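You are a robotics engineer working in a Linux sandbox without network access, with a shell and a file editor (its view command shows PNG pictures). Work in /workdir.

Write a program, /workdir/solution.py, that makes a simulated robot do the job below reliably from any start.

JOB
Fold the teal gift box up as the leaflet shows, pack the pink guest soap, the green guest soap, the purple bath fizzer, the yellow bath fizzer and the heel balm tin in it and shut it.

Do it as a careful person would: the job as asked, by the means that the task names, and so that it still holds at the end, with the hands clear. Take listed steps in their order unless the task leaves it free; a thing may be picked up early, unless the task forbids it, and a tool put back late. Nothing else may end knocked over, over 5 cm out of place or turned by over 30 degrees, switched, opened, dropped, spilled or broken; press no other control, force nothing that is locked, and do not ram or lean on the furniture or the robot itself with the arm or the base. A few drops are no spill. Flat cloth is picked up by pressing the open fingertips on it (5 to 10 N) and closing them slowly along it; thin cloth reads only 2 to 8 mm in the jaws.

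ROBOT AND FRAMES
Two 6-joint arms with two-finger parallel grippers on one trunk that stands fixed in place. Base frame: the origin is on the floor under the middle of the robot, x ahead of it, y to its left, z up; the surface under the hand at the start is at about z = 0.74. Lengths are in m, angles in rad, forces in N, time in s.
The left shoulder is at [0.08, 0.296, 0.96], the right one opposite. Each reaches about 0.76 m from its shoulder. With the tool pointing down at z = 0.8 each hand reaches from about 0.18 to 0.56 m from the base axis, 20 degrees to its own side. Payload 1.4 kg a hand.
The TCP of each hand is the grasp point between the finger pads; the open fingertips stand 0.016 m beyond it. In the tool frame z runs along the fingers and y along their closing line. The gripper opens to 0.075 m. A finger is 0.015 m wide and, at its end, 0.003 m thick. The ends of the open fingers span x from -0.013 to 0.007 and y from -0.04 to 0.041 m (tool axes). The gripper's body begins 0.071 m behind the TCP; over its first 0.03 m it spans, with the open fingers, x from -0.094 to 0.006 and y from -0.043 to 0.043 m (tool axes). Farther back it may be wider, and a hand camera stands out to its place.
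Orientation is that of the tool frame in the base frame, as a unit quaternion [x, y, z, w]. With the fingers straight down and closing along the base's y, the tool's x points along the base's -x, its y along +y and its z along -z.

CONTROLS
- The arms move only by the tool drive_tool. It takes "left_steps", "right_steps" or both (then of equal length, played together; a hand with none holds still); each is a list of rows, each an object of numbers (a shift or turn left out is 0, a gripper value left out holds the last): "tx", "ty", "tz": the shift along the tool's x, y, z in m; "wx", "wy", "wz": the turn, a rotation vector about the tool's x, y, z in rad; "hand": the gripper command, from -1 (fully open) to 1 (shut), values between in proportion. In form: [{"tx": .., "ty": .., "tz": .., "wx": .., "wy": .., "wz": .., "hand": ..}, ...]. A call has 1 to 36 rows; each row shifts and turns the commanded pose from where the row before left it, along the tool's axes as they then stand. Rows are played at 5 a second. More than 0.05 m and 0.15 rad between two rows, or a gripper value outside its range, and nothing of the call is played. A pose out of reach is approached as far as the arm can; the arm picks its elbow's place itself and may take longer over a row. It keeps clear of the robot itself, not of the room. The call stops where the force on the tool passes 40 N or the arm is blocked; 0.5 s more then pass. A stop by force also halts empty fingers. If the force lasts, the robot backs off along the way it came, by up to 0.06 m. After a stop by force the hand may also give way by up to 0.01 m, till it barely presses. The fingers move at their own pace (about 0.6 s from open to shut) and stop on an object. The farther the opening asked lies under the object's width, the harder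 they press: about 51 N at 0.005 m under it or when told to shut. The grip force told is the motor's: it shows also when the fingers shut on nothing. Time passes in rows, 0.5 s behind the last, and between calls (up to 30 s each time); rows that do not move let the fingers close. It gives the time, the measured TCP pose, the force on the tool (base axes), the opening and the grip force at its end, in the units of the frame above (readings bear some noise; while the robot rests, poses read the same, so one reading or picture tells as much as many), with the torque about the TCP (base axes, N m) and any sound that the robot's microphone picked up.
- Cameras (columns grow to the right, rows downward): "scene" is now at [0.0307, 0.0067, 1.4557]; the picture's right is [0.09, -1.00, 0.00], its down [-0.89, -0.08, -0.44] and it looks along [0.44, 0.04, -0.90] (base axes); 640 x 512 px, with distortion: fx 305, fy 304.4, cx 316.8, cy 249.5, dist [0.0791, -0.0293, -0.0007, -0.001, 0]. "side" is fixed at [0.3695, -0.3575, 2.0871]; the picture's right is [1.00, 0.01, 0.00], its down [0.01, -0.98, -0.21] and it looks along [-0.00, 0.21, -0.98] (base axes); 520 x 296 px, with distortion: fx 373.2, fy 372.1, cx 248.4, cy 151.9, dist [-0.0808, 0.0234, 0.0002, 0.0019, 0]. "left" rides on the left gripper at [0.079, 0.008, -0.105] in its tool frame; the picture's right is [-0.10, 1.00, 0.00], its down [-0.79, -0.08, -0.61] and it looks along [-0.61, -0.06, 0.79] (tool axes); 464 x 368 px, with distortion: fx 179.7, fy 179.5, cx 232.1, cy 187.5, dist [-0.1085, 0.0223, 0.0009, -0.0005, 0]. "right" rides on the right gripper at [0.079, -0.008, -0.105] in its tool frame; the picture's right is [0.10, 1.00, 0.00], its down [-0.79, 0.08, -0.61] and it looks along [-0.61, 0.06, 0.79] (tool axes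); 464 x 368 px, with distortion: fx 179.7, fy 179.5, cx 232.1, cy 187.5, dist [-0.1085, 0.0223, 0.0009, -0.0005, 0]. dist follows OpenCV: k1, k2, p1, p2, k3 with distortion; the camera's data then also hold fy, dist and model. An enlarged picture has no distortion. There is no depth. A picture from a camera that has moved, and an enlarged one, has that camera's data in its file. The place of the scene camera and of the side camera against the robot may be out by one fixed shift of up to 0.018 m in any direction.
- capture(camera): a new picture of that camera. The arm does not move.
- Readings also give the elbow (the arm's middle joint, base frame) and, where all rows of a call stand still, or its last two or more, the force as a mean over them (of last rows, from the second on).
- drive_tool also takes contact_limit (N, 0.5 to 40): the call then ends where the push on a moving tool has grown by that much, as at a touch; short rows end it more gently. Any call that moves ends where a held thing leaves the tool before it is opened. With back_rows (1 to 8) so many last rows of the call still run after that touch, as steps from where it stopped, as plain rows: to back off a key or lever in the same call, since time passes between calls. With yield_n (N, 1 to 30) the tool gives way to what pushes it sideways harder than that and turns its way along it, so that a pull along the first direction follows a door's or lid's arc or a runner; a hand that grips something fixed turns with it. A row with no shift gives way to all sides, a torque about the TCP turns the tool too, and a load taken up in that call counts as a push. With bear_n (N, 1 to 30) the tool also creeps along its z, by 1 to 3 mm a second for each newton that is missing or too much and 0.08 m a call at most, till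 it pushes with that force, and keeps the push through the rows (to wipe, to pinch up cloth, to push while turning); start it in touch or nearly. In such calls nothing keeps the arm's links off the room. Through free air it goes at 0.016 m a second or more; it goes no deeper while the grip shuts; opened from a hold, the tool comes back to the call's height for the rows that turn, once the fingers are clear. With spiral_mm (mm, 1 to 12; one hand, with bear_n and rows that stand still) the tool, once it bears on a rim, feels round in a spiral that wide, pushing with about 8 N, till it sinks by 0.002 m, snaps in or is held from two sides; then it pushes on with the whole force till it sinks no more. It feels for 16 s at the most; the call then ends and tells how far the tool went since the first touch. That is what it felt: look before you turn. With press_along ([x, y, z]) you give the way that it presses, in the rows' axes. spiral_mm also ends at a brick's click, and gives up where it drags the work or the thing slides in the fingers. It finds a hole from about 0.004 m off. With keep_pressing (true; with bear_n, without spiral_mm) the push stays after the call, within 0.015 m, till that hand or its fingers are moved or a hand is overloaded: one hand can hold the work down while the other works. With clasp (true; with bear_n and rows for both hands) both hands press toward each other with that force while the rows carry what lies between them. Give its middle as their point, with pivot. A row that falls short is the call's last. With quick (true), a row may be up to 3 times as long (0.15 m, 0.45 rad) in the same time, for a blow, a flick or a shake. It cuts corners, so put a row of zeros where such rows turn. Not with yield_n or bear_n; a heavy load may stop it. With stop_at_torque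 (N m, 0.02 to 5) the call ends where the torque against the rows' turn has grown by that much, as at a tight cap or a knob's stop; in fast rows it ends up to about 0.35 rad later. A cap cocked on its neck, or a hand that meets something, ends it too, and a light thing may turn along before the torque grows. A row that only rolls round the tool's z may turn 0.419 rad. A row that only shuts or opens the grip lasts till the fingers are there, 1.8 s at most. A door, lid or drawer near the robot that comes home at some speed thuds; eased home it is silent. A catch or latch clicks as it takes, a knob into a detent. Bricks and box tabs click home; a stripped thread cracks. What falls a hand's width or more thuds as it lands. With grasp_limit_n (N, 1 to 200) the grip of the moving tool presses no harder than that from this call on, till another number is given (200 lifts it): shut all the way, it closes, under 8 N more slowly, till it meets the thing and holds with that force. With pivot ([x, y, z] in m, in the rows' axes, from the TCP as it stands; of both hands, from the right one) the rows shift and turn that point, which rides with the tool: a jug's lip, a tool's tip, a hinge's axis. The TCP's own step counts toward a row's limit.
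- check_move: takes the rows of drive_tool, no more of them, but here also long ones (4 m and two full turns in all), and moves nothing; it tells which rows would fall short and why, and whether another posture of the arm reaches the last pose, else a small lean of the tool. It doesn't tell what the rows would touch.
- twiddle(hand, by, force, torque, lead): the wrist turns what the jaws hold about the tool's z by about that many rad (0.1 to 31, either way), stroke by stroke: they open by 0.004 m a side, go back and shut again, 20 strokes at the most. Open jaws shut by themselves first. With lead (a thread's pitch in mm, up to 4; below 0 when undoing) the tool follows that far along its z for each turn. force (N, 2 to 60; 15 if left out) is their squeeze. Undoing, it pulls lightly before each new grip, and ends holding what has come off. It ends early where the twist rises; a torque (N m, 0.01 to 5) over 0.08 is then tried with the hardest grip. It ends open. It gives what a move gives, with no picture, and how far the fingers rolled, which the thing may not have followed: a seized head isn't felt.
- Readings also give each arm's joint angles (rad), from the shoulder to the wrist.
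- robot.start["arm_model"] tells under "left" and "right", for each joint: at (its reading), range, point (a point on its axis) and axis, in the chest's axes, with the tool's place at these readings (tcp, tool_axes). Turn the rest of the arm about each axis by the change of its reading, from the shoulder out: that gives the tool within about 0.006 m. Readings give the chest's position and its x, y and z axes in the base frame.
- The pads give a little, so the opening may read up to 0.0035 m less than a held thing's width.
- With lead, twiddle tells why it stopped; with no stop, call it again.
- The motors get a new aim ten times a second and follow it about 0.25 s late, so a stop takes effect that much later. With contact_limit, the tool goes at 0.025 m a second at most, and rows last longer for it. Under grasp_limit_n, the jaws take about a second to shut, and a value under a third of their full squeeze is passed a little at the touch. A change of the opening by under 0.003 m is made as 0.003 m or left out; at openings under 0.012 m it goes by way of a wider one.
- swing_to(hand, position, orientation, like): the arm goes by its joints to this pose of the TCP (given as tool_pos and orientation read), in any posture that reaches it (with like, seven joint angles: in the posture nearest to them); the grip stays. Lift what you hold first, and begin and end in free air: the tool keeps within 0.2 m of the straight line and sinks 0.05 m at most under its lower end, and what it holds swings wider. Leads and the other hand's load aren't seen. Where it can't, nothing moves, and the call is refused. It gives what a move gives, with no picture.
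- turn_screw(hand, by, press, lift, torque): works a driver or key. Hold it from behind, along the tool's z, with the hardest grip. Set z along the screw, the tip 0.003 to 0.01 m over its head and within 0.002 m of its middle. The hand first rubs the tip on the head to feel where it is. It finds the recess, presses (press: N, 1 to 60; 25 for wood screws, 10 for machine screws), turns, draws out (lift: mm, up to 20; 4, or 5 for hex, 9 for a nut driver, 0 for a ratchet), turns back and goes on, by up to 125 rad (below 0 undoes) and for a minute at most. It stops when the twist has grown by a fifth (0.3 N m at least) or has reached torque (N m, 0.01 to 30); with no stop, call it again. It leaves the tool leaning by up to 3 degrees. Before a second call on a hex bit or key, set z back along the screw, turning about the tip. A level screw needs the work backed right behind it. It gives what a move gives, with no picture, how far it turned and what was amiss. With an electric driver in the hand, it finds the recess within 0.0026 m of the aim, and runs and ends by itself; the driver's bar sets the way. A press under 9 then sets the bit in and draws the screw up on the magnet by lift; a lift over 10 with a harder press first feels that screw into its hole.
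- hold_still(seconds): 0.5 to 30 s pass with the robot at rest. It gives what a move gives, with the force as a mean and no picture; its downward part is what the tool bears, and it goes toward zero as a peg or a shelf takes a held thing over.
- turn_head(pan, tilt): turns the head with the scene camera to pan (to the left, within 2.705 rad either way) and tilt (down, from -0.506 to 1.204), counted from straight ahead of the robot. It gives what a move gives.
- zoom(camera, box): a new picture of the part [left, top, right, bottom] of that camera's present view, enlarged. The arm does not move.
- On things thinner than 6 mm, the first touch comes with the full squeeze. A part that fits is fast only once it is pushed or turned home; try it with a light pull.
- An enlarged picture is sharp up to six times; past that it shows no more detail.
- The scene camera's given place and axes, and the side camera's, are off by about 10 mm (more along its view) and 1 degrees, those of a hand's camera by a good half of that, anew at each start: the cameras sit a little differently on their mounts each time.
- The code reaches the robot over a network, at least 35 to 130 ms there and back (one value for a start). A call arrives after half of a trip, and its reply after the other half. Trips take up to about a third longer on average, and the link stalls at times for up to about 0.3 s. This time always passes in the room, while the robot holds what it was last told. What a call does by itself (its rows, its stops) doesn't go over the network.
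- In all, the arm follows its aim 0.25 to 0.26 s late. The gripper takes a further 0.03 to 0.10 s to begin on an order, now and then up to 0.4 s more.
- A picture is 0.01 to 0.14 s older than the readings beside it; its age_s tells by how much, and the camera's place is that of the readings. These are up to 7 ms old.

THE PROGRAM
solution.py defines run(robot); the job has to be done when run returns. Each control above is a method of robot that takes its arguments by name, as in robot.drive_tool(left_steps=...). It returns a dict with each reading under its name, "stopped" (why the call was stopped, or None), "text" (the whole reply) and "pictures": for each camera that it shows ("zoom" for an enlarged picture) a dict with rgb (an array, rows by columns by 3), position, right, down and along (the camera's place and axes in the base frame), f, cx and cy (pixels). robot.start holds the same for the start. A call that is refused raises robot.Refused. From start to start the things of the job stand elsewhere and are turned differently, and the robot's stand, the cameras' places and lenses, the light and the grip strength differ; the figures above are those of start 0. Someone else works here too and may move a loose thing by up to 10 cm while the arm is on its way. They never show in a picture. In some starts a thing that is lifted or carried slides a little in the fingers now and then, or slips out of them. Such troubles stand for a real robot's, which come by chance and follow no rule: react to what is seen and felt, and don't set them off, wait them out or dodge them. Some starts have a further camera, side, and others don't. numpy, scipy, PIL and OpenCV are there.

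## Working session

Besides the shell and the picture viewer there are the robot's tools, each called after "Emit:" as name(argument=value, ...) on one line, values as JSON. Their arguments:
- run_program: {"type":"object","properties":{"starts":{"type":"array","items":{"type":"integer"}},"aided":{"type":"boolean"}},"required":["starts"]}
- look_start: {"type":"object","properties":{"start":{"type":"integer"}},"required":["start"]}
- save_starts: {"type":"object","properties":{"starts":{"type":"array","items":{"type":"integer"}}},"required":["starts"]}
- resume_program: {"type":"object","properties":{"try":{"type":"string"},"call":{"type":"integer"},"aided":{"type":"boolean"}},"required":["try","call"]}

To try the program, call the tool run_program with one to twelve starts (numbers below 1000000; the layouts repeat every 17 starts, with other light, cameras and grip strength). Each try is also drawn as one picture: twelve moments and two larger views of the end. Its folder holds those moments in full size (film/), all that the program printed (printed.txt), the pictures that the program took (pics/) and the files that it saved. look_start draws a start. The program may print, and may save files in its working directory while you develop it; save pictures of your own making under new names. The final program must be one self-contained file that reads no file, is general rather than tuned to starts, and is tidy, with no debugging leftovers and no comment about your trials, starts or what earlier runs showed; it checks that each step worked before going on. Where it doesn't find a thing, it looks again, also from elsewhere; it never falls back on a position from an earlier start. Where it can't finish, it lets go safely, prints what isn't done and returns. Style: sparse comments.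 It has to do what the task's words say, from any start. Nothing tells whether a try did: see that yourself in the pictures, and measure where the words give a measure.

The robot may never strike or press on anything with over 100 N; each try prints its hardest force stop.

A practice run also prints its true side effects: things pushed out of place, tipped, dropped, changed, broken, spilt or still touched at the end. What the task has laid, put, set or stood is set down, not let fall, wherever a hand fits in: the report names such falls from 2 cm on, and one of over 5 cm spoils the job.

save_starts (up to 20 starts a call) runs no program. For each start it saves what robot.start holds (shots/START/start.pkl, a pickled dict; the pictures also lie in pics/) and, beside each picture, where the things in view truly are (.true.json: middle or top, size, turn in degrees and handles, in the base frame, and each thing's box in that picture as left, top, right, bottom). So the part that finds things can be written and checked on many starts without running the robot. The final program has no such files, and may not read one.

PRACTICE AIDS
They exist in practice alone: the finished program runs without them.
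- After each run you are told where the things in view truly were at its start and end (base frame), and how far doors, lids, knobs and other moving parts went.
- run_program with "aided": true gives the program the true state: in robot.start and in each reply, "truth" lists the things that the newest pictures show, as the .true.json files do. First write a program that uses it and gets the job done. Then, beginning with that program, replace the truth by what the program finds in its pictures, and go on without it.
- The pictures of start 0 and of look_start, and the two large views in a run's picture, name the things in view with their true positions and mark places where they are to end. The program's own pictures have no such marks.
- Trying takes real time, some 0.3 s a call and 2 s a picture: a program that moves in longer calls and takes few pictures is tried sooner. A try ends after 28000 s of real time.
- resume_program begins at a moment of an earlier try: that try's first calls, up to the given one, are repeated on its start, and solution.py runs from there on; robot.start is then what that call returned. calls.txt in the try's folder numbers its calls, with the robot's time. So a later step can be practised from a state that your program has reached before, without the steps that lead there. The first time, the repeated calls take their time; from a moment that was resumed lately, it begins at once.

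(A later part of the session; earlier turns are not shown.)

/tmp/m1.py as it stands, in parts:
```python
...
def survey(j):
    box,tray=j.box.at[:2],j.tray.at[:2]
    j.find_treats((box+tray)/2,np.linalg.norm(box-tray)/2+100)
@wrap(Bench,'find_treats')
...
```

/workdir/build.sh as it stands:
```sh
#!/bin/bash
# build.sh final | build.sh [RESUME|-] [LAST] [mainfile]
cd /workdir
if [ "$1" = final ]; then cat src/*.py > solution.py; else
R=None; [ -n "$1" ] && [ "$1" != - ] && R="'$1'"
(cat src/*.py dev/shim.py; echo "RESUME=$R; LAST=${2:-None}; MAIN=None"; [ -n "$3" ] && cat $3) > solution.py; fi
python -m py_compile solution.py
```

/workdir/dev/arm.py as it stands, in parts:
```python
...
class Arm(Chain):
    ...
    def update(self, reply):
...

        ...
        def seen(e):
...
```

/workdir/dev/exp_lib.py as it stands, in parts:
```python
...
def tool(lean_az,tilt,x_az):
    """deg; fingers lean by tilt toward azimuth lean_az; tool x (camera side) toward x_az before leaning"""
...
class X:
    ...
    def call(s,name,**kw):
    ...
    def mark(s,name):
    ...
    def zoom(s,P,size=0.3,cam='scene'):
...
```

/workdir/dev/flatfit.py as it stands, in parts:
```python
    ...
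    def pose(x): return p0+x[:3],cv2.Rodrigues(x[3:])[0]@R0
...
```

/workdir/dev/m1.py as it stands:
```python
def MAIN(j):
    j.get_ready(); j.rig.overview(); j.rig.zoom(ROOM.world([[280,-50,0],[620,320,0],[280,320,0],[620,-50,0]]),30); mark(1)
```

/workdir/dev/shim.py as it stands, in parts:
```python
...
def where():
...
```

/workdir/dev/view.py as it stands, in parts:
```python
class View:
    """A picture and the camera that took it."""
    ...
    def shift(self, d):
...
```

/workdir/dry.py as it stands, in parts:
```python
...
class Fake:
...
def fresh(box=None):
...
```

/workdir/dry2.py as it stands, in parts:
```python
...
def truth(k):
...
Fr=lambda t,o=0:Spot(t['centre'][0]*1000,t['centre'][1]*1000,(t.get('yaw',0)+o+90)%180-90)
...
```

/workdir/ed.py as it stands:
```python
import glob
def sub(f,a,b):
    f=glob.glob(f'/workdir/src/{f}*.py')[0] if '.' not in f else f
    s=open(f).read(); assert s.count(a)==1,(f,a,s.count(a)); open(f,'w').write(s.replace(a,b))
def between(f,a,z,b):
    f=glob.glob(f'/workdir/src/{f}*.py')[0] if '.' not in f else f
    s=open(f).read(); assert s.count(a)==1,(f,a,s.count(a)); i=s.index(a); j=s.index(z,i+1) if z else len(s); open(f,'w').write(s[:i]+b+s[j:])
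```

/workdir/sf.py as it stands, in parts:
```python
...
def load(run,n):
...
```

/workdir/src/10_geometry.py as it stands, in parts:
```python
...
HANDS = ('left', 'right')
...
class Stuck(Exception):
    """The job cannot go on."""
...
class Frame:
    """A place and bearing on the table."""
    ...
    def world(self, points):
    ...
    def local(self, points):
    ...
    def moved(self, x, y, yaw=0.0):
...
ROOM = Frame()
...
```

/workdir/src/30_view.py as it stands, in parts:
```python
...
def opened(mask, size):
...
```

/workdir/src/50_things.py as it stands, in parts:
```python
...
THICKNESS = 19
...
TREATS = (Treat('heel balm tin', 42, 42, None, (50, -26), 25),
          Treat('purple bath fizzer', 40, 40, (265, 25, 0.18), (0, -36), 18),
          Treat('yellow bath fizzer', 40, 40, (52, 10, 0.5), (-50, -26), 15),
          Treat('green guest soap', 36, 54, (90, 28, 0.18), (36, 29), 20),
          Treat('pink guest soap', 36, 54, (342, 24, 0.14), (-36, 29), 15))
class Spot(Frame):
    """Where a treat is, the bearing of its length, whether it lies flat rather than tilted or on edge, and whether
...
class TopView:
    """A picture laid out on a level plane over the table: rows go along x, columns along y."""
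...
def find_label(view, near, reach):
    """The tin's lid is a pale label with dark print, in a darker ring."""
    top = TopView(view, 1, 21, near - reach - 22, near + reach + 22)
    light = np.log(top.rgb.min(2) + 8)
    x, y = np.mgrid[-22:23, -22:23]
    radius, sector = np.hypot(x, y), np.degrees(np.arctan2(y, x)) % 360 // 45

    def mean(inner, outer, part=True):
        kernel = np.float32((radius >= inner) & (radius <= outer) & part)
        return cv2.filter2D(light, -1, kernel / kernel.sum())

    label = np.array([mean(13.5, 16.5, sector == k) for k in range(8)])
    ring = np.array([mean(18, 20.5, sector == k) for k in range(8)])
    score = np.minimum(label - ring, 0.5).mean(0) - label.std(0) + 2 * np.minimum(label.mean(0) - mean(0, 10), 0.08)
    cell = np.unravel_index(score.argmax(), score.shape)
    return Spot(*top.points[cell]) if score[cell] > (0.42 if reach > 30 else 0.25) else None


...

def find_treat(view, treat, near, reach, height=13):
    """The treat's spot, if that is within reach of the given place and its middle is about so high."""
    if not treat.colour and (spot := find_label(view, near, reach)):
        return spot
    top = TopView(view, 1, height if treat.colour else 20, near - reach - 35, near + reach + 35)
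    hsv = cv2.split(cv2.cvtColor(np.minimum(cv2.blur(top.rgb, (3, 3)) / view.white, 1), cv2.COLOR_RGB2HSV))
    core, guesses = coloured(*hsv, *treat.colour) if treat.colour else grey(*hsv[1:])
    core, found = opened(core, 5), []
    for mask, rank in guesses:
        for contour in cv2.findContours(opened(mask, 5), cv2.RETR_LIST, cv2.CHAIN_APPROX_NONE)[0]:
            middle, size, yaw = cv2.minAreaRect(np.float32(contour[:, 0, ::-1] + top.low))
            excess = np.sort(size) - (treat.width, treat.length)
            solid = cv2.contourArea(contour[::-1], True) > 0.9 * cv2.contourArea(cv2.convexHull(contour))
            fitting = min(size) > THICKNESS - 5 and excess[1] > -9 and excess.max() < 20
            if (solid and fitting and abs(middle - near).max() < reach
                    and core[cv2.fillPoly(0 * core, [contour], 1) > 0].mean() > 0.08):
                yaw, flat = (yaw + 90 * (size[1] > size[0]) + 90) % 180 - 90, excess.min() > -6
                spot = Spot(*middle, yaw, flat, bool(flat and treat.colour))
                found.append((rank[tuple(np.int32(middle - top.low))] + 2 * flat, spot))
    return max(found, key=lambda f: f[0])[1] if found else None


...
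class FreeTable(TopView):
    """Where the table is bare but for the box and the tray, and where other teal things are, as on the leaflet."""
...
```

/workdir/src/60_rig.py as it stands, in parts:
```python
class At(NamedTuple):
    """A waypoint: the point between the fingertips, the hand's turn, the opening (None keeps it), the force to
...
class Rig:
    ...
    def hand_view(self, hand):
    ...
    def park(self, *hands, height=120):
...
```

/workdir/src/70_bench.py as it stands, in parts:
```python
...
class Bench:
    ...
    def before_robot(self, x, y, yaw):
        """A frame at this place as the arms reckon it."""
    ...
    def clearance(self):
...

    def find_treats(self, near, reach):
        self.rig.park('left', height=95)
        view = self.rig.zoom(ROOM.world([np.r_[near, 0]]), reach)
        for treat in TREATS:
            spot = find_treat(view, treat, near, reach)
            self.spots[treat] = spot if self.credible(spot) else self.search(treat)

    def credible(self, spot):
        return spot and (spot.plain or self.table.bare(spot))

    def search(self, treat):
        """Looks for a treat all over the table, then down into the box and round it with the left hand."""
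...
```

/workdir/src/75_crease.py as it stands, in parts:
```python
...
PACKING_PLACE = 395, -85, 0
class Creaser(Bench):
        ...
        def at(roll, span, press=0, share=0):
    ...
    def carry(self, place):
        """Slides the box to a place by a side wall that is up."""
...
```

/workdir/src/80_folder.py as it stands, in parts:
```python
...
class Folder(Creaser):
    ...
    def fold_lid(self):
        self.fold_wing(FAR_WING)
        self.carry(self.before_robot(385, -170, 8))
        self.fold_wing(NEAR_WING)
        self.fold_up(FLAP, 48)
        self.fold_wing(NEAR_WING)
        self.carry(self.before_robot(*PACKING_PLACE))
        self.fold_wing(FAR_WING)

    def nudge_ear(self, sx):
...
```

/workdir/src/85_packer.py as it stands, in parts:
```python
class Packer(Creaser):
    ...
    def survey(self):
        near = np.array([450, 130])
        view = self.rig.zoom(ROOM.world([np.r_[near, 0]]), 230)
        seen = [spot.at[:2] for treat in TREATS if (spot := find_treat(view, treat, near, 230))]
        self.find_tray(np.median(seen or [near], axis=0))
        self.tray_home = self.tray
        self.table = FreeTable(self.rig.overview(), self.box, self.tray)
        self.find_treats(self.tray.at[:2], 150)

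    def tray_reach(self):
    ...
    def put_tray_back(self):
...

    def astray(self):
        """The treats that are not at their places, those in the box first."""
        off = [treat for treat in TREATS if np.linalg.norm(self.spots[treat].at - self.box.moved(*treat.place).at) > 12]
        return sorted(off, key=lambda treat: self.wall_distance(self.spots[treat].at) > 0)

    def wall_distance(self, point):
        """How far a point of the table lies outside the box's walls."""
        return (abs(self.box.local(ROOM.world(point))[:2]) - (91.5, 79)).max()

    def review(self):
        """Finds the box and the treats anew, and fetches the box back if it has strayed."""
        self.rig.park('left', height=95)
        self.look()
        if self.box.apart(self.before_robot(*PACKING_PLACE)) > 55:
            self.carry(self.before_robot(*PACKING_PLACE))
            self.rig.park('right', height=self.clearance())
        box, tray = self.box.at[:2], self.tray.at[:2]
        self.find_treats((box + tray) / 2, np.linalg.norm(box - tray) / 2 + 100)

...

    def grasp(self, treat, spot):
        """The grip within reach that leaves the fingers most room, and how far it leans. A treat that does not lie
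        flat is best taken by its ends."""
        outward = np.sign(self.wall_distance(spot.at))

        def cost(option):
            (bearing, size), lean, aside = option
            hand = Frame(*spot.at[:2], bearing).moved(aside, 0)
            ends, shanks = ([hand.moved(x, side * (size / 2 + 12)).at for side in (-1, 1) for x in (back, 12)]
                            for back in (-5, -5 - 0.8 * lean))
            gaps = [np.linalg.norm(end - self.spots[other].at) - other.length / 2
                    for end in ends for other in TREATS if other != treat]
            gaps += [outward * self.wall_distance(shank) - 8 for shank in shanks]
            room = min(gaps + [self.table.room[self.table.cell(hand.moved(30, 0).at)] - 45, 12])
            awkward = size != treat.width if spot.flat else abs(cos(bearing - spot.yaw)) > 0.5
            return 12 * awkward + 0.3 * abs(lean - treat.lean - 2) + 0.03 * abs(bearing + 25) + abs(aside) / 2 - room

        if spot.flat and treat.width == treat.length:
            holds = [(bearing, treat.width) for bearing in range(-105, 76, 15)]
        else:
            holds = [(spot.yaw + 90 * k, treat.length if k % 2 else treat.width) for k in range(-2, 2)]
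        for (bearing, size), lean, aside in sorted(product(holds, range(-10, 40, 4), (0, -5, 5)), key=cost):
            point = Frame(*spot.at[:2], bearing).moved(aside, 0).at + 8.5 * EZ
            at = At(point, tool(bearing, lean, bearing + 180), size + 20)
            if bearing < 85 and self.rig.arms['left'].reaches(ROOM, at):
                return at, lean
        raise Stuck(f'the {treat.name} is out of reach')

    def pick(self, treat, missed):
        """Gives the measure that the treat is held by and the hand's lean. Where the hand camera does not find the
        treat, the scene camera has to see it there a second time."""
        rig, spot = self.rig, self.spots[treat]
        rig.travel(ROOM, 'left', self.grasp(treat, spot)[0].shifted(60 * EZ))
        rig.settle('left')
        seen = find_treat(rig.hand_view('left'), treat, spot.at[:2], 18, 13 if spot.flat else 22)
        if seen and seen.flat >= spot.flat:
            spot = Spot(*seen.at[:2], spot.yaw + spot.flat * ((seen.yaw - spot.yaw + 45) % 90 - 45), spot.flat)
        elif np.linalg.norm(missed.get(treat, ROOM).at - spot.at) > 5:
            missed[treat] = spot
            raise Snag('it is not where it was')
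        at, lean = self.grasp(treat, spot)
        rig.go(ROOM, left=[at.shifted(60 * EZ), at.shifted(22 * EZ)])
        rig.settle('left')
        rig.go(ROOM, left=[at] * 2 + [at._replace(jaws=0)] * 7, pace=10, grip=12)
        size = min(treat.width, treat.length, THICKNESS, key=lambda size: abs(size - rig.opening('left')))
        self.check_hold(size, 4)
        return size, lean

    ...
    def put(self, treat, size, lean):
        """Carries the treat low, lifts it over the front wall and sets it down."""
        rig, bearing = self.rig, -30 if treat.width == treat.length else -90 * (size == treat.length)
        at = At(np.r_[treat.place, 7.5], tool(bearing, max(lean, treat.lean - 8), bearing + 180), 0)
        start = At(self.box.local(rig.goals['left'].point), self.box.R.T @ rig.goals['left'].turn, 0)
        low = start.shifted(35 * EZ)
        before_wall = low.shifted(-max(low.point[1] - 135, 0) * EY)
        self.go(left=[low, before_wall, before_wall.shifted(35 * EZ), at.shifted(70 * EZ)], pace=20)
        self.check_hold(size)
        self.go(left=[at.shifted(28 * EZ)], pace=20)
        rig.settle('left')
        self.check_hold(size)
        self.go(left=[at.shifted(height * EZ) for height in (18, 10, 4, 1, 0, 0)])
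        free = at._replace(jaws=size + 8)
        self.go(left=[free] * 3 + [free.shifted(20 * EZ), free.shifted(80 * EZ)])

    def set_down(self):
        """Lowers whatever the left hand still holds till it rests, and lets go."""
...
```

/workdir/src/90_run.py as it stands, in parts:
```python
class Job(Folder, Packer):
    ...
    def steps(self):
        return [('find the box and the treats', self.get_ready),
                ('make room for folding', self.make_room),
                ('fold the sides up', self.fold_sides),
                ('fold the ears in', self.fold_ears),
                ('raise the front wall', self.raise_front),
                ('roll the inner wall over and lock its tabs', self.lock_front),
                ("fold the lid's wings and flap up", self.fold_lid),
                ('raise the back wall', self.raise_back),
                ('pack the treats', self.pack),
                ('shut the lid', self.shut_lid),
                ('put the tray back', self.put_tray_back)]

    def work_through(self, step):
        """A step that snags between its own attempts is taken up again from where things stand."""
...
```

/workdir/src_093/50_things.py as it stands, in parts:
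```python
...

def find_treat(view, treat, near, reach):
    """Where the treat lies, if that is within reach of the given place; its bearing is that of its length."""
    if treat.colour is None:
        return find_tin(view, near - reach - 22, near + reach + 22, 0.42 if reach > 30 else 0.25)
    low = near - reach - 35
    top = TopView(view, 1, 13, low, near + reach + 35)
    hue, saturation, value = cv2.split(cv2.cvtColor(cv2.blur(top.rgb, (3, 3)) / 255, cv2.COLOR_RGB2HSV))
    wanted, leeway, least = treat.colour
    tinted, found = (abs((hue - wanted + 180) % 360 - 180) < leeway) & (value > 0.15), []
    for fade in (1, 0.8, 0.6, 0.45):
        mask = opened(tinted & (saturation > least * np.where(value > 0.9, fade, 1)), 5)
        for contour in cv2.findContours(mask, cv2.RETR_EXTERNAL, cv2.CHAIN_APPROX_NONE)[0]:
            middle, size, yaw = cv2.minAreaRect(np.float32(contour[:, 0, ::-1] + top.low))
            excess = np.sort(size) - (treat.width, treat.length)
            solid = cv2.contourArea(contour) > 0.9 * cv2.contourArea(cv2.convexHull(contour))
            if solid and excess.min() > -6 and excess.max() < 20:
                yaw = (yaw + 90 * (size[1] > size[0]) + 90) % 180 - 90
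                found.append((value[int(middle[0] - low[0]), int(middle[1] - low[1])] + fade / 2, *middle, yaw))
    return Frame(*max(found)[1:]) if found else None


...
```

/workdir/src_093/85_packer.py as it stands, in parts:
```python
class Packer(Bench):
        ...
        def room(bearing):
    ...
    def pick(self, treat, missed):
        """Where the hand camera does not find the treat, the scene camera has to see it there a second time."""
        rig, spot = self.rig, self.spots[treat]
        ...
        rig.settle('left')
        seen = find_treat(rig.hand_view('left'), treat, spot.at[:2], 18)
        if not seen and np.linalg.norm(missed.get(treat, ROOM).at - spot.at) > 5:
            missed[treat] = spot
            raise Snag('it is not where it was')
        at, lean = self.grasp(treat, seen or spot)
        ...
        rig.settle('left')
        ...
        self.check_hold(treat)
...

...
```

```bash
cd /workdir; python - <<'E'
from ed import *
sub('50','''def find_treat(view, treat, near, reach, height=13):
    """The treat's spot, if that is within reach of the given place and its middle is about so high."""''','''def find_treat(view, treat, near, reach):
    """The treat's spot, if that is within reach of the given place."""''')
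sub('50',"TopView(view, 1, height if treat.colour else 20,","TopView(view, 1, 13 if treat.colour else 20,")
sub('50',"    core, found = opened(core, 5), []\n","    core, camera, found = opened(core, 5), ROOM.local(view.p), []\n")
sub('50','''                spot = Spot(*middle, yaw, flat, bool(flat and treat.colour))
''','''                higher = 8 if treat.colour and not flat else 0
                spot = Spot(*middle + higher * (camera[:2] - middle) / camera[2], yaw, flat, flat and treat.colour)
''')
between('70',"    def find_treats(","    def credible(",'''    def find_treats(self):
        box, tray = self.box.at[:2], self.tray.at[:2]
        near, reach = (box + tray) / 2, np.linalg.norm(box - tray) / 2 + 100
        view = self.rig.zoom(ROOM.world([np.r_[near, 0]]), reach)
        self.spots = {treat: spot for treat in TREATS if self.credible(spot := find_treat(view, treat, near, reach))}

''')
sub('85',"        self.find_treats(self.tray.at[:2], 150)\n","")
sub('90',"find the box and the treats","find the box and the tray")
between('85',"    def astray(self):","    def wall_distance","")
between('85',"        box, tray = self.box.at[:2], self.tray.at[:2]\n","    def grasp(",'''        self.find_treats()

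    def next_treat(self, placed, tries):
        """The next treat that has not been set down at its place, or None. Those in the box come first, and those
        that may be hidden under others last."""
        def urgency(treat):
            spot = self.spots.get(treat)
            return not spot, tries[treat] // 4, spot and self.wall_distance(spot.at) > 0

        self.review()
        for treat in sorted(TREATS, key=urgency):
            spot = self.spots[treat] = self.spots.get(treat) or self.search(treat)
            if treat in placed and np.linalg.norm(spot.at - self.box.moved(*treat.place).at) < 12:
                continue
            if tries[treat] < 10:
                return treat
            if self.wall_distance(spot.at) > -THICKNESS:
                raise Stuck(f'the {treat.name} is not well in the box')
        return None

    def pack(self):
        placed, missed, tries = set(), {}, dict.fromkeys(TREATS, 0)
        while treat := self.next_treat(placed, tries):
            tries[treat] += 1
            placed.discard(treat)
            try:
                self.put(treat, *self.pick(treat, missed))
                placed.add(treat)
            except Snag:
                self.set_down()

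''')
sub('85','''np.linalg.norm(end - self.spots[other].at) - other.length / 2
                    for end in ends for other in TREATS if other != treat]''','''np.linalg.norm(end - place.at) - other.length / 2
                    for end in ends for other, place in self.spots.items() if other != treat]''')
sub('85',"range(-10, 40, 4), (0, -5, 5)","range(-10, 48, 4), (0, -5, 5)")
between('85',"        seen = find_treat(rig.hand_view","        elif np.linalg.norm(missed",'''        seen = find_treat(rig.hand_view('left'), treat, spot.at[:2], 18)
        if seen and seen.flat and spot.flat:
            spot = Spot(*seen.at[:2], spot.yaw + (seen.yaw - spot.yaw + 45) % 90 - 45)
''')
sub('85','''Where the hand camera does not find the
        treat, the scene camera''','''Where the hand camera does not find the
        treat lying flat, the scene camera''')
sub('85',"tool(bearing, max(lean, treat.lean - 8), bearing + 180), 0)","tool(bearing, np.clip(lean, treat.lean - 8, 30), bearing + 180), 0)")
E
./build.sh; awk 'length>120' src/*.py; cat > /tmp/r.py <<'E'
import sys; sys.path.insert(0,'/workdir')
from dry2 import *
T=truth(10); j=fresh(Fr(T['teal gift box'])); j.box=Frame(395,-85,0); j.spots={}
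j.table=FreeTable(View(Fake(10).start['pictures']['scene']),j.box,Frame(470,100)); j.table.room[:]=100
import time
for xy in ((608,-42),(640,-42),(660,100),(700,200),(560,-120),(250,-60),(220,100),(200,250)):
    t=time.time()
    try: j.grasp(TREATS[0],Spot(*xy)); print(xy,GR[-1],round(time.time()-t,1))
    except Stuck as e: print(xy,e,round(time.time()-t,1))
E
FINAL=1 python /tmp/r.py; grep -E "SPOTS" runs/119_start333/trace.txt | tail -1;  grep -n "DROP" -A4 runs/119_start325/trace.txt | tail -5 | cut -c1-100; grep -n "DROP" -A4 runs/119_start333/trace.txt | tail -5 | cut -c1-100; grep -n "DROP gre" -A4 runs/119_start341/trace.txt | tail -5 | cut -c1-100
```

```text
(608, -42) -30/42/62/0 2.3
(640, -42) -30/46/62/0 4.0
(660, 100) -30/38/62/0 1.1
(700, 200) -30/42/62/0 2.3
(560, -120) -30/42/62/0 2.3
(250, -60) -90/26/62/0 0.1
(220, 100) -90/26/62/0 0.2
(200, 250) -90/26/62/0 0.3
   SPOTS hee 209,51@-0/211,51,9t0 | pur -14,147@14/-15,146,13t0 | yel 66,233@-0/64,232,13t0 | gre 68,150@5/67,150,13t0 | pin -17,230@5/-18,229,13t0
564:   DROP yel 1,160,43
565-#480 pack  l 1,135,46 e=-0,-0,3 F=-2,2,1 w=51.7/0  
566-#481 release  l -7,140,107 e=-1,1,-3 F=1,-1,-0 w=67.6/0  
567-#482 release  r -21,-327,264 e=-0,2,-1 F=-5,3,-3 w=63.8/0  
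568-#483 review  l -92,456,201 e=0,-3,1 F=-2,-0,-0 w=29.6/0  
511:   DROP hee 110,71,78
512-#447 pack  l 99,52,82 e=1,0,4 F=-0,1,-0 w=54.2/0  
513-#448 release  l 90,59,140 e=1,2,-4 F=2,-1,-0 w=70.2/0  
514-#449 release  r -22,-322,218 e=-0,1,0 F=-2,1,-2 w=32.0/0  
515-#450 review  l -95,430,199 e=3,-1,-1 F=3,1,-0 w=30.2/0  
672:   DROP gre 40,53,78
673-#574 pack  l 38,40,80 e=0,0,3 F=-4,4,-0 w=48.2/0  
674-#575 release  l 29,42,137 e=-0,2,-7 F=-4,4,-2 w=64.1/0  
675-#576 release  r -11,-341,317 e=4,-1,-2 F=-0,1,-0 w=74.9/0  
676-#577 review  l -91,455,201 e=-0,0,1 F=-0,-0,-1 w=30.2/0  
```

```bash
cd /workdir; python - <<'E'
from ed import *
sub('85','''            self.carry(self.before_robot(*PACKING_PLACE))
            self.rig.park('right', height=self.clearance())
''','''            self.carry(self.before_robot(*PACKING_PLACE))
        self.rig.park('right', height=self.clearance())
''')
s=open('dev/plant.py').read()
s=s.replace("""    box,tray=j.box.at[:2],j.tray.at[:2]
    j.find_treats((box+tray)/2,np.linalg.norm(box-tray)/2+100)""","    j.rig.park('left',height=95); j.find_treats()")
open('dev/plant.py','w').write(s)
M={}
for st,mk,c in ((325,411,483),(333,435,450),(341,462,577)):
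    M[f'119_start{st}/mark_{mk}']=float([l for l in open(f'runs/119_start{st}/calls.txt') if l.split()[0]==str(c)][0].split()[1])
print(M)
open('/tmp/m1.py','w').write(s+f'''
M={M}
_run=run
def run(robot):
    global RESUME
    RESUME=min(M,key=lambda k:abs(M[k]-robot.start['t'])); _run(robot)
def MAIN(j):
    rig=j.rig; rig.reply=ROBOT.start; rig.adrift=set(HANDS)
    for h,a in rig.arms.items():
        a.update(ROBOT.start); a.aim=a.read; rig.goals[h]=At(a.tip,a.pose[1],1000*a.width)
    for h in HANDS:
        a=rig.arms[h]; rig.call('swing_to',hand=h,position=a.aim[0].tolist(),orientation=Rot.from_matrix(a.aim[1]).as_quat().tolist(),like=list(rig.reply[h+'_joint angles']))
    rig.adrift=set()
    j.work_through(j.pack); mark(9); j.work_through(j.shut_lid); mark(10); j.put_tray_back(); j.rig.park(*HANDS)
''')
E
./build.sh - None /tmp/m1.py; cp /tmp/m1.py dev/m_resync.py
```

```text
{'119_start325/mark_411': 979.8, '119_start333/mark_435': 893.3, '119_start341/mark_462': 1132.8}
```

Emit:
resume_program(try="119_start325", call=483, aided=true)

```text
start 325: the program ran to its end; ended at 1531 s after 283 calls; force stops 1, the hardest at 41 N; side effects: none; picture: runs/120_start325/film.png
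truly, at the start (base frame, m): teal gift box middle [0.42, -0.166, 0.741], turned 169.0 degrees; pink guest soap middle [0.31, 0.17, 0.753], turned -87.0 degrees; teal gift box inside top [0.42, -0.167, 0.743], turned 169.0 degrees; green guest soap middle [0.392, 0.088, 0.753], turned -87.0 degrees; purple bath fizzer middle [0.31, 0.088, 0.753], turned -90.0 degrees; yellow bath fizzer middle [0.392, 0.17, 0.753], turned -90.0 degrees; heel balm tin middle [0.472, 0.13, 0.753], turned -90.0 degrees; soap tray middle [0.39, 0.13, 0.745], turned -90.0 degrees; teal gift box right side middle [0.305, -0.144, 0.741], turned to 0.0 degrees (shut 90.0, open 0.0); teal gift box right front ear middle [0.325, -0.039, 0.741], turned to -0.0 degrees (shut 90.0, open 0.0); teal gift box right back ear middle [0.286, -0.249, 0.741], turned to 0.0 degrees (shut 90.0, open 0.0); teal gift box front wall middle [0.44, -0.06, 0.741], turned to -0.0 degrees (shut 90.0, open 0.0); teal gift box wall top middle [0.445, -0.032, 0.741], turned to -0.0 degrees (shut 90.0, open 0.0); teal gift box inner wall middle [0.45, -0.004, 0.741], turned to -0.0 degrees (shut 90.0, open 0.0); teal gift box back wall middle [0.4, -0.271, 0.741], turned to -0.0 degrees (shut 90.0, open 0.0); yellow t-shirt middle [0.659, 0.349, 0.782], its own corners (two of the hem, then the upper outer ends) [[0.659, 0.423, 0.745], [0.673, 0.35, 0.745], [0.566, 0.296, 0.745], [0.744, 0.399, 0.745]], the middle of its top edge [0.65, 0.27, 0.751], 19% lying open
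truly, at the end (base frame, m): teal gift box middle [0.393, -0.084, 0.741], turned 178.0 degrees; pink guest soap middle [0.355, -0.052, 0.752], turned -90.0 degrees; teal gift box inside top [0.392, -0.086, 0.743], turned 178.0 degrees; green guest soap middle [0.428, -0.058, 0.752], turned -92.0 degrees; purple bath fizzer middle [0.385, -0.117, 0.752], turned 112.0 degrees; yellow bath fizzer middle [0.338, -0.108, 0.752], turned -95.0 degrees; heel balm tin middle [0.442, -0.113, 0.752], turned 61.0 degrees; soap tray middle [0.392, 0.126, 0.745], turned -90.0 degrees; yellow t-shirt middle [0.659, 0.349, 0.782], its own corners (two of the hem, then the upper outer ends) [[0.659, 0.423, 0.745], [0.673, 0.35, 0.745], [0.566, 0.296, 0.745], [0.744, 0.399, 0.745]], the middle of its top edge [0.65, 0.27, 0.751], 19% lying open; small washing basket middle [0.66, 0.35, 0.782], turned 180.0 degrees; teal gift box wall top middle [0.396, -0.006, 0.793], turned to 90.1 degrees (shut 90.0, open 0.0); teal gift box front wall middle [0.396, -0.002, 0.767], turned to 89.4 degrees (shut 90.0, open 0.0); teal gift box inner wall middle [0.395, -0.009, 0.767], turned to 89.1 degrees (shut 90.0, open 0.0); teal gift box lid flap middle [0.395, -0.014, 0.765], turned to 86.0 degrees (shut 90.0, open 0.0); teal gift box right back ear middle [0.326, -0.16, 0.767], turned to 89.5 degrees (shut 90.0, open 0.0); teal gift box left front ear middle [0.458, -0.008, 0.767], turned to 89.6 degrees (shut 90.0, open 0.0)
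truly, parts that move: teal gift box right side turns from 90 (shut) to 0 (open) degrees: 0 at the start, 0 to 142.2 on the way, 89.6 at the end; teal gift box right front ear turns from 90 (shut) to 0 (open) degrees: -0 at the start, -12.6 to 149.8 on the way, 89.6 at the end; teal gift box right back ear turns from 90 (shut) to 0 (open) degrees: 0 at the start, -12.8 to 147.9 on the way, 89.5 at the end; teal gift box front wall turns from 90 (shut) to 0 (open) degrees: -0 at the start, -0.1 to 90.8 on the way, 89.4 at the end; teal gift box wall top turns from 90 (shut) to 0 (open) degrees: -0 at the start, -0.6 to 95.1 on the way, 90.1 at the end; teal gift box inner wall turns from 90 (shut) to 0 (open) degrees: -0 at the start, -0.1 to 107.4 on the way, 89.1 at the end; teal gift box back wall turns from 90 (shut) to 0 (open) degrees: -0 at the start, -0.3 to 90.5 on the way, 88.5 at the end; teal gift box right lid wing turns from 90 (shut) to 0 (open) degrees: 0 at the start, 0 to 172 on the way, 101.8 at the end
9@639 10@687
```

```bash
cd /workdir; cat > sp.sh <<'E'
grep -E "SPOTS|GRASP|DROP|stopped|search|MARK|GAVE" runs/$1/trace.txt | grep -v "search zoom" | sed -E 's/^ +//; s/ \((left|right) hand\).*(passed|left the|blocked).*/ \2/' | cut -c1-170 | uniq
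E
bash sp.sh 120_start325 | head -48
```

```text
SPOTS hee 56,-30@-46/56,-29,12t180 | pur 6,-38@-1/5,-37,12t180 | yel 11,173@-1/-2,168,32t0 | pin -81,268@2/-85,264,13t0
GRASP hee bearing -0 lean 34 jaws 62 aside 0 at 56,-30
GRASP hee bearing -0 lean 34 jaws 62 aside 0 at 55,-29
SPOTS hee 51,-26@-57/51,-25,12t180 | pur 7,-37@-0/5,-36,12t180 | yel 9,174@-0/-2,169,32t0 | pin -82,269@2/-85,265,13t0
GRASP pur bearing -30 lean 22 jaws 60 aside 5 at 7,-37
GRASP pur bearing -0 lean 26 jaws 60 aside 0 at 11,-40
SPOTS hee 51,-26@-0/51,-26,12t180 | pur -6,-32@-0/-6,-32,12t180 | yel 9,174@14/-2,169,32t0 | pin -83,269@2/-85,265,13t0
GRASP yel bearing -30 lean 18 jaws 60 aside 0 at 9,174
GRASP yel bearing -30 lean 18 jaws 60 aside 0 at 12,162
SPOTS hee 51,-26@-0/51,-26,12t180 | pur -6,-32@-0/-6,-32,12t180 | yel -5,181@-0/-16,175,32t0 | pin -83,278@5/-85,274,13t0
GRASP yel bearing -30 lean 18 jaws 60 aside 0 at -5,181
GRASP yel bearing -30 lean 18 jaws 60 aside 0 at -1,167
SPOTS hee 51,-26@-0/51,-26,12t180 | pur -6,-32@-0/-6,-32,12t180 | yel -54,-25@-0/-54,-25,12t0 | gre -24,183@-3/-26,181,13t0 | pin -82,278@4/-85,274,13t0
GRASP gre bearing -2 lean 22 jaws 56 aside 0 at -24,183
GRASP gre bearing -0 lean 22 jaws 56 aside 0 at -24,182
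SPOTS hee 51,-26@-0/51,-26,12t180 | pur -6,-32@-0/-6,-32,12t180 | yel -54,-25@-90/-54,-25,12t0 | gre 35,29@-0/34,29,12t0 | pin -82,240@-0/-85,235,13t0
GRASP pin bearing -0 lean 14 jaws 56 aside 0 at -82,240
GRASP pin bearing 3 lean 14 jaws 56 aside 0 at -84,239
SPOTS hee -29,28@-0/51,-26,12t180 | pur -6,-32@-0/-6,-32,12t180 | yel -54,-24@-90/-54,-25,12t0 | gre 35,29@-0/34,29,12t0 | pin -37,28@-0/-37,27,12t0
GRASP hee bearing -0 lean 26 jaws 62 aside 0 at -29,28
GRASP hee bearing -0 lean 26 jaws 62 aside 0 at -27,29
SPOTS hee -29,29@-0/51,-26,12t180 | pur -6,-32@-0/-6,-32,12t180 | yel -54,-24@-90/-54,-25,12t0 | gre 35,29@-0/34,29,12t0 | pin -37,30@-0/-38,29,12t0
GRASP hee bearing -0 lean 26 jaws 62 aside 0 at -29,29
GRASP hee bearing -0 lean 26 jaws 62 aside 0 at -29,31
SPOTS hee -30,30@-0/51,-25,12t180 | pur -6,-32@-0/-7,-31,12t180 | yel -54,-25@-19/-54,-24,12t0 | gre 35,28@-0/34,29,12t0 | pin -37,31@-0/-38,30,12t0
GRASP hee bearing -0 lean 26 jaws 62 aside 0 at -30,30
GRASP hee bearing -0 lean 26 jaws 62 aside 0 at -28,32
SPOTS hee -30,31@0/50,-26,12t180 | pur -6,-32@0/-7,-31,12t180 | yel -53,-25@-90/-54,-24,12t0 | gre 34,29@0/34,28,12t0 | pin -38,31@0/-38,31,12t0
GRASP hee bearing -0 lean 26 jaws 62 aside 0 at -30,31
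GRASP hee bearing -0 lean 26 jaws 62 aside 0 at -29,32
SPOTS hee -30,31@0/51,-25,12t180 | pur -6,-32@-18/-5,-31,12t180 | yel -54,-25@-90/-53,-25,12t0 | gre 35,29@0/35,29,12t0 | pin -38,31@0/-38,30,12t0
GRASP hee bearing -0 lean 26 jaws 62 aside 0 at -30,31
GRASP hee bearing -0 lean 26 jaws 62 aside 0 at -29,32
SPOTS hee -30,32@1/50,-25,12t180 | pur -5,-33@1/-6,-31,12t180 | yel -53,-25@-89/-54,-25,12t0 | gre 35,28@1/35,29,12t0 | pin -38,32@1/-39,32,12t0
GRASP hee bearing -0 lean 26 jaws 62 aside 0 at -30,32
GRASP hee bearing -0 lean 26 jaws 62 aside 0 at -30,34
SPOTS hee -30,31@2/51,-26,12t180 | pur -6,-33@2/-7,-32,12t180 | yel -53,-26@-88/-54,-26,12t0 | gre 35,28@2/34,28,12t0 | pin -38,32@2/-39,32,12t0
GRASP hee bearing -0 lean 26 jaws 62 aside 0 at -30,31
GRASP hee bearing -0 lean 26 jaws 62 aside 0 at -30,33
SPOTS hee -31,31@2/51,-27,12t180 | pur -5,-32@-43/-7,-33,12t180 | yel -53,-26@-88/-53,-26,12t0 | gre 35,28@0/34,27,12t0 | pin -38,32@2/-38,30,12t0
GRASP hee bearing -0 lean 26 jaws 62 aside 0 at -31,31
GRASP hee bearing -0 lean 26 jaws 62 aside 0 at -30,32
SPOTS hee -30,31@2/51,-27,12t180 | pur -6,-33@2/-7,-32,12t180 | yel -52,-26@-88/-53,-26,12t0 | gre 35,27@2/34,27,12t0 | pin -38,31@2/-38,31,12t0
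GRASP hee bearing -0 lean 26 jaws 62 aside 0 at -30,31
GRASP hee bearing -0 lean 26 jaws 62 aside 0 at -30,32
SPOTS hee -31,32@2/51,-26,12t180 | pur -6,-33@2/-6,-33,12t180 | yel -54,-26@-88/-54,-27,12t0 | gre 35,28@2/34,28,12t0 | pin -39,31@2/-39,30,12t0
MARK 9 639 t 1424.5
MARK 10 687 t 1515.4
```

Emit:
resume_program(try="119_start333", call=450, aided=true)

```text
start 333: the program ran to its end; ended at 1231 s after 179 calls; force stops 0; side effects: none; picture: runs/121_start333/film.png
truly, at the start (base frame, m): teal gift box middle [0.466, -0.238, 0.741], turned -172.0 degrees; pink guest soap middle [0.394, 0.106, 0.753], turned -85.0 degrees; teal gift box inside top [0.466, -0.24, 0.743], turned -172.0 degrees; green guest soap middle [0.479, 0.027, 0.753], turned -85.0 degrees; purple bath fizzer middle [0.397, 0.024, 0.753], turned -88.0 degrees; yellow bath fizzer middle [0.475, 0.109, 0.753], turned -88.0 degrees; heel balm tin middle [0.557, 0.072, 0.753], turned -88.0 degrees; teal gift box right side middle [0.35, -0.254, 0.741], turned to 0.0 degrees (shut 90.0, open 0.0); teal gift box right front ear middle [0.335, -0.148, 0.741], turned to -0.0 degrees (shut 90.0, open 0.0); teal gift box front wall middle [0.451, -0.132, 0.741], turned to -0.0 degrees (shut 90.0, open 0.0); teal gift box right back ear middle [0.365, -0.36, 0.741], turned to 0.0 degrees (shut 90.0, open 0.0); teal gift box wall top middle [0.447, -0.103, 0.741], turned to -0.0 degrees (shut 90.0, open 0.0); teal gift box inner wall middle [0.443, -0.075, 0.741], turned to -0.0 degrees (shut 90.0, open 0.0); teal gift box back wall middle [0.481, -0.344, 0.741], turned to -0.0 degrees (shut 90.0, open 0.0); teal gift box left side middle [0.582, -0.221, 0.741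], turned to 0.0 degrees (shut 90.0, open 0.0); teal gift box left front ear middle [0.567, -0.115, 0.741], turned to -0.0 degrees (shut 90.0, open 0.0)
truly, at the end (base frame, m): teal gift box middle [0.397, -0.12, 0.741], turned -179.0 degrees; pink guest soap middle [0.36, -0.092, 0.752], turned -89.0 degrees; teal gift box inside top [0.397, -0.122, 0.743], turned -179.0 degrees; green guest soap middle [0.432, -0.088, 0.752], turned -88.0 degrees; purple bath fizzer middle [0.397, -0.158, 0.752], turned -41.0 degrees; yellow bath fizzer middle [0.345, -0.147, 0.752], turned -88.0 degrees; heel balm tin middle [0.458, -0.152, 0.752], turned -76.0 degrees; soap tray middle [0.474, 0.071, 0.745], turned -88.0 degrees; teal gift box wall top middle [0.396, -0.042, 0.792], turned to 91.9 degrees (shut 90.0, open 0.0); teal gift box right front ear middle [0.334, -0.043, 0.767], turned to 89.6 degrees (shut 90.0, open 0.0); teal gift box front wall middle [0.396, -0.038, 0.767], turned to 89.5 degrees (shut 90.0, open 0.0); teal gift box right back ear middle [0.335, -0.2, 0.767], turned to 89.5 degrees (shut 90.0, open 0.0); teal gift box inner wall middle [0.396, -0.045, 0.767], turned to 87.3 degrees (shut 90.0, open 0.0); teal gift box back wall middle [0.398, -0.203, 0.767], turned to 87.7 degrees (shut 90.0, open 0.0); teal gift box lid flap middle [0.396, -0.05, 0.765], turned to 85.0 degrees (shut 90.0, open 0.0); yellow t-shirt middle [0.709, 0.299, 0.782], its own corners (two of the hem, then the upper outer ends) [[0.709, 0.373, 0.745], [0.723, 0.3, 0.745], [0.616, 0.246, 0.745], [0.794, 0.349, 0.745]], the middle of its top edge [0.7, 0.22, 0.751], 19% lying open
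truly, parts that move: teal gift box right side turns from 90 (shut) to 0 (open) degrees: 0 at the start, 0 to 141.1 on the way, 89.7 at the end; teal gift box right front ear turns from 90 (shut) to 0 (open) degrees: -0 at the start, -10.1 to 150.3 on the way, 89.6 at the end; teal gift box front wall turns from 90 (shut) to 0 (open) degrees: -0 at the start, -0.1 to 90.4 on the way, 89.5 at the end; teal gift box right back ear turns from 90 (shut) to 0 (open) degrees: 0 at the start, -10.3 to 149.3 on the way, 89.5 at the end; teal gift box wall top turns from 90 (shut) to 0 (open) degrees: -0 at the start, -0.6 to 97.2 on the way, 91.9 at the end; teal gift box inner wall turns from 90 (shut) to 0 (open) degrees: -0 at the start, -0 to 107.6 on the way, 87.3 at the end; teal gift box back wall turns from 90 (shut) to 0 (open) degrees: -0 at the start, -0.2 to 90.5 on the way, 87.7 at the end; teal gift box left side turns from 90 (shut) to 0 (open) degrees: 0 at the start, 0 to 146.3 on the way, 89.7 at the end
9@553 10@600
```

```bash
cd /workdir; cat > tl.py <<'E'
from sf import *
import re
def maps(view,near,reach):
    top = TopView(view, 1, 21, near - reach - 22, near + reach + 22)
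    light = np.log(top.rgb.min(2) + 8); col=np.log(np.minimum(top.rgb,view.white).max(2)+8)-np.log(np.minimum(top.rgb,view.white).min(2)+8)
    x, y = np.mgrid[-22:23, -22:23]
    radius, sector = np.hypot(x, y), np.degrees(np.arctan2(y, x)) % 360 // 45
    def mean(inner, outer, part=True,im=light):
        kernel = np.float32((radius >= inner) & (radius <= outer) & part)
        return cv2.filter2D(im, -1, kernel / kernel.sum())
    label = np.array([mean(13.5, 16.5, sector == k) for k in range(8)])
    ring = np.array([mean(18, 20.5, sector == k) for k in range(8)])
    score = np.minimum(label - ring, 0.5).mean(0) - label.std(0) + 2 * np.minimum(label.mean(0) - mean(0, 10), 0.08)
    return top,score,mean(0,16,im=col)
for d in sorted(glob.glob('runs/119_*')+glob.glob('runs/12[01]_*')):
    L=pickle.load(open(d+'/log.pkl','rb')); tr=open(d+'/trace.txt').read()
    kind=[int(n) for n in re.findall(r'^#(\d+) find_treats zoom',tr,re.M)]; kind={kind[0],kind[-1]}
    T={};out=''
    for e in L:
        T.update({t['name']:t for t in e['r'].get('truth') or []})
        if e['n'] in kind:
            b=T['teal gift box']; tb=Frame(b['centre'][0]*1000,b['centre'][1]*1000,b['yaw']%360-180)
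            true=1000*Frame(*e['box']).world(tb.local(np.array(T['heel balm tin']['centre'])))[:2]
            v=View(e['r']['pictures']['zoom'],e['bal']['scene']); v.shift(e['fix'])
            top,sc,col=maps(v,np.array([440,60]),240); at=np.linalg.norm(top.points-true,axis=2)<15
            for m in (at,~at):
                c=np.unravel_index(np.where(m,sc,-9).argmax(),sc.shape); out+=f' {sc[c]:.2f}/{col[c]:.2f}'
            out+=f" t{T['heel balm tin'].get('tilt')} |"
    print(d[5:],out)
E
python tl.py
```

```text
119_start311  0.65/0.09 0.25/0.33 t0 | 0.66/0.09 0.40/0.29 t0 |
119_start325  0.66/0.03 0.31/0.48 t0 | 0.23/0.05 0.29/0.50 t180 |
119_start326  0.64/0.16 0.32/0.51 t0 | 0.24/0.09 0.36/0.39 t180 |
119_start329  0.65/0.02 0.24/0.20 t0 | 0.66/0.02 0.40/0.17 t0 |
119_start330  0.66/0.07 0.25/0.46 t0 | 0.65/0.06 0.40/0.29 t0 |
119_start333  0.64/0.10 0.32/0.49 t0 | 0.65/0.09 0.28/0.49 t0 |
119_start335  0.65/0.08 0.28/0.32 t0 | 0.66/0.05 0.35/0.32 t0 |
119_start336  0.60/0.01 0.28/0.43 t0 | 0.65/0.02 0.40/0.20 t0 |
119_start339  0.66/0.03 0.35/0.40 t0 | 0.22/0.08 0.39/0.40 t180 |
119_start341  0.65/0.12 0.31/0.47 t0 | 0.66/0.11 0.34/0.39 t0 |
120_start325  0.23/0.05 0.31/0.50 t180 | 0.22/0.06 0.43/0.21 t180 |
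121_start333  0.65/0.12 0.28/0.50 t0 | 0.65/0.11 0.45/0.32 t0 |
```

```bash
cd /workdir; python - <<'E'
from ed import *
sub('50',"(0.42 if reach > 30 else 0.25)","(0.5 if reach > 30 else 0.25)")
E
cat > ts3.py <<'E'
from sf import *
import re,collections
from multiprocessing import Pool
def one(d):
    L=pickle.load(open(d+'/log.pkl','rb')); tr=open(d+'/trace.txt').read()
    kind=[int(n) for n in re.findall(r'^#(\d+) find_treats zoom',tr,re.M)]; kind=set(kind[:12:2]+kind[-1:])
    T={};out=[]
    for e in L:
        T.update({t['name']:t for t in e['r'].get('truth') or []})
        if e['n'] in kind:
            b=T['teal gift box']; tb=Frame(b['centre'][0]*1000,b['centre'][1]*1000,b['yaw']%360-180)
            for g in (0.7,1,1.3,1.55):
                pic=e['r']['pictures']['zoom']
                v=View({**pic,'rgb':np.clip(np.asarray(pic['rgb'])*float(g),0,255)},e['bal']['scene']); v.shift(e['fix'])
                for t in TREATS:
                    true=1000*Frame(*e['box']).world(tb.local(np.array(T[t.name]['centre'])))[:2]
                    s=find_treat(v,t,np.array([440,50]),230)
                    err=np.linalg.norm(s.at[:2]-true) if s else None
                    out.append((g,t.name[:4],'miss' if not s else 'ok' if err<11 else 'off' if err<30 else 'FALSE' if s.plain else 'false',bool(s and s.plain),f"{d[14:]}#{e['n']}t{T[t.name].get('tilt')}"))
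    return out
cv2.setNumThreads(1)
R=sum(Pool(4).map(one,sorted(glob.glob('runs/119_*')+glob.glob('runs/12[01]_*'))),[])
C=collections.defaultdict(list)
for g,n,k,p,w in R: C[(g,k,n if k!='ok' else '')].append(w)
for k in sorted(C): print(k,len(C[k]),C[k][:4] if k[1]!='ok' else '')
print('tin by label',{g:sum(p for gg,n,k,p,w in R if gg==g and n=='heel' and w.endswith('t0'))/sum(1 for gg,n,k,p,w in R if gg==g and n=='heel' and w.endswith('t0')) for g in (0.7,1,1.3,1.55)})
E
time python ts3.py
```

```text
(0.7, 'FALSE', 'pink') 1 ['339#607t0']
(0.7, 'miss', 'gree') 3 ['325#485t0', '325#416t0', '325#452t0']
(0.7, 'miss', 'heel') 2 ['335#474t15', '336#456t21']
(0.7, 'miss', 'yell') 8 ['329#608t0', '329#654t0', '330#566t180', '336#61t0']
(0.7, 'off', 'yell') 3 ['325#485t0', '325#416t0', '325#452t0']
(0.7, 'ok', '') 348 
(1, 'FALSE', 'pink') 1 ['339#607t0']
(1, 'miss', 'gree') 3 ['325#485t0', '325#416t0', '325#452t0']
(1, 'miss', 'heel') 3 ['330#445t0', '335#474t15', '336#456t21']
(1, 'off', 'yell') 3 ['325#485t0', '325#416t0', '325#452t0']
(1, 'ok', '') 355 
(1.3, 'FALSE', 'pink') 1 ['339#607t0']
(1.3, 'miss', 'gree') 3 ['325#485t0', '336#538t0', '325#416t0']
(1.3, 'miss', 'heel') 5 ['311#501t13', '330#445t0', '335#474t15', '336#61t0']
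(1.3, 'miss', 'pink') 5 ['330#445t0', '330#502t0', '330#533t0', '330#566t0']
(1.3, 'miss', 'purp') 1 ['336#507t180']
(1.3, 'miss', 'yell') 1 ['329#578t0']
(1.3, 'off', 'yell') 3 ['325#485t0', '325#416t0', '325#452t0']
(1.3, 'ok', '') 346 
(1.55, 'FALSE', 'pink') 1 ['339#607t0']
(1.55, 'false', 'heel') 1 ['329#495t0']
(1.55, 'miss', 'gree') 4 ['329#608t180', '330#61t0', '336#538t0', '336#568t0']
(1.55, 'miss', 'heel') 12 ['311#61t0', '311#501t13', '325#61t0', '325#427t180']
(1.55, 'miss', 'pink') 22 ['325#61t0', '325#427t0', '325#456t0', '325#485t0']
(1.55, 'miss', 'purp') 23 ['325#61t0', '325#427t0', '325#456t180', '325#485t180']
(1.55, 'miss', 'yell') 3 ['329#578t0', '336#538t159', '339#550t0']
(1.55, 'off', 'yell') 3 ['325#485t0', '325#416t0', '325#452t0']
(1.55, 'ok', '') 296 
tin by label {0.7: 0.9795918367346939, 1: 0.9795918367346939, 1.3: 0.9591836734693877, 1.55: 0.8163265306122449}
real	2m17.382s
user	4m24.524s
sys	0m7.398s
```

```bash
cd /workdir; cat > tl2.py <<'E'
exec(open('tl.py').read().split('for d in')[0])
from PIL import Image
ims=[]
for st,n in ((339,607),(330,445),(335,474),(336,456),(311,501),(329,495)):
    L=pickle.load(open(f'runs/119_start{st}/log.pkl','rb')); T={}
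    for e in L:
        T.update({t['name']:t for t in e['r'].get('truth') or []})
        if e['n']==n: break
    b=T['teal gift box']; tb=Frame(b['centre'][0]*1000,b['centre'][1]*1000,b['yaw']%360-180)
    true=1000*Frame(*e['box']).world(tb.local(np.array(T['heel balm tin']['centre'])))[:2]
    v=View(e['r']['pictures']['zoom'],e['bal']['scene']); v.shift(e['fix'])
    top,sc,col=maps(v,np.array([440,60]),240); at=np.linalg.norm(top.points-true,axis=2)<15; out=''
    for m in (at,~at):
        c=np.unravel_index(np.where(m,sc,-9).argmax(),sc.shape); out+=f' {sc[c]:.2f}/{col[c]:.2f}'
    print(st,out,[(s and s.at[:2].round().tolist()) for s in [find_treat(v,t,np.array([440,50]),230) for t in TREATS]])
    ims.append(np.uint8(np.clip(top.rgb[::-1,::-1],0,255)))
Image.fromarray(np.vstack([np.hstack(ims[:3]),np.hstack(ims[3:])])).save('/tmp/m.png')
E
python tl2.py
```

```text
339  0.23/0.08 0.37/0.40 [[463.0, -122.0], [410.0, -129.0], [366.0, -124.0], [444.0, -62.0], [355.0, 26.0]]
330  0.13/0.12 0.27/0.37 [None, [407.0, 144.0], [490.0, 225.0], [488.0, 143.0], [408.0, 227.0]]
335  0.45/0.10 0.28/0.59 [None, [396.0, 44.0], [478.0, 126.0], [478.0, 44.0], [395.0, 127.0]]
336  0.49/0.03 0.23/0.27 [None, [250.0, 106.0], [332.0, 189.0], [332.0, 106.0], [249.0, 189.0]]
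311  0.51/0.11 0.29/0.11 [[544.0, 67.0], [398.0, 80.0], [473.0, 170.0], [480.0, 88.0], [390.0, 164.0]]
329  0.66/0.03 0.30/0.17 [[575.0, 136.0], [410.0, 152.0], [491.0, 235.0], [493.0, 152.0], [409.0, 234.0]]
```

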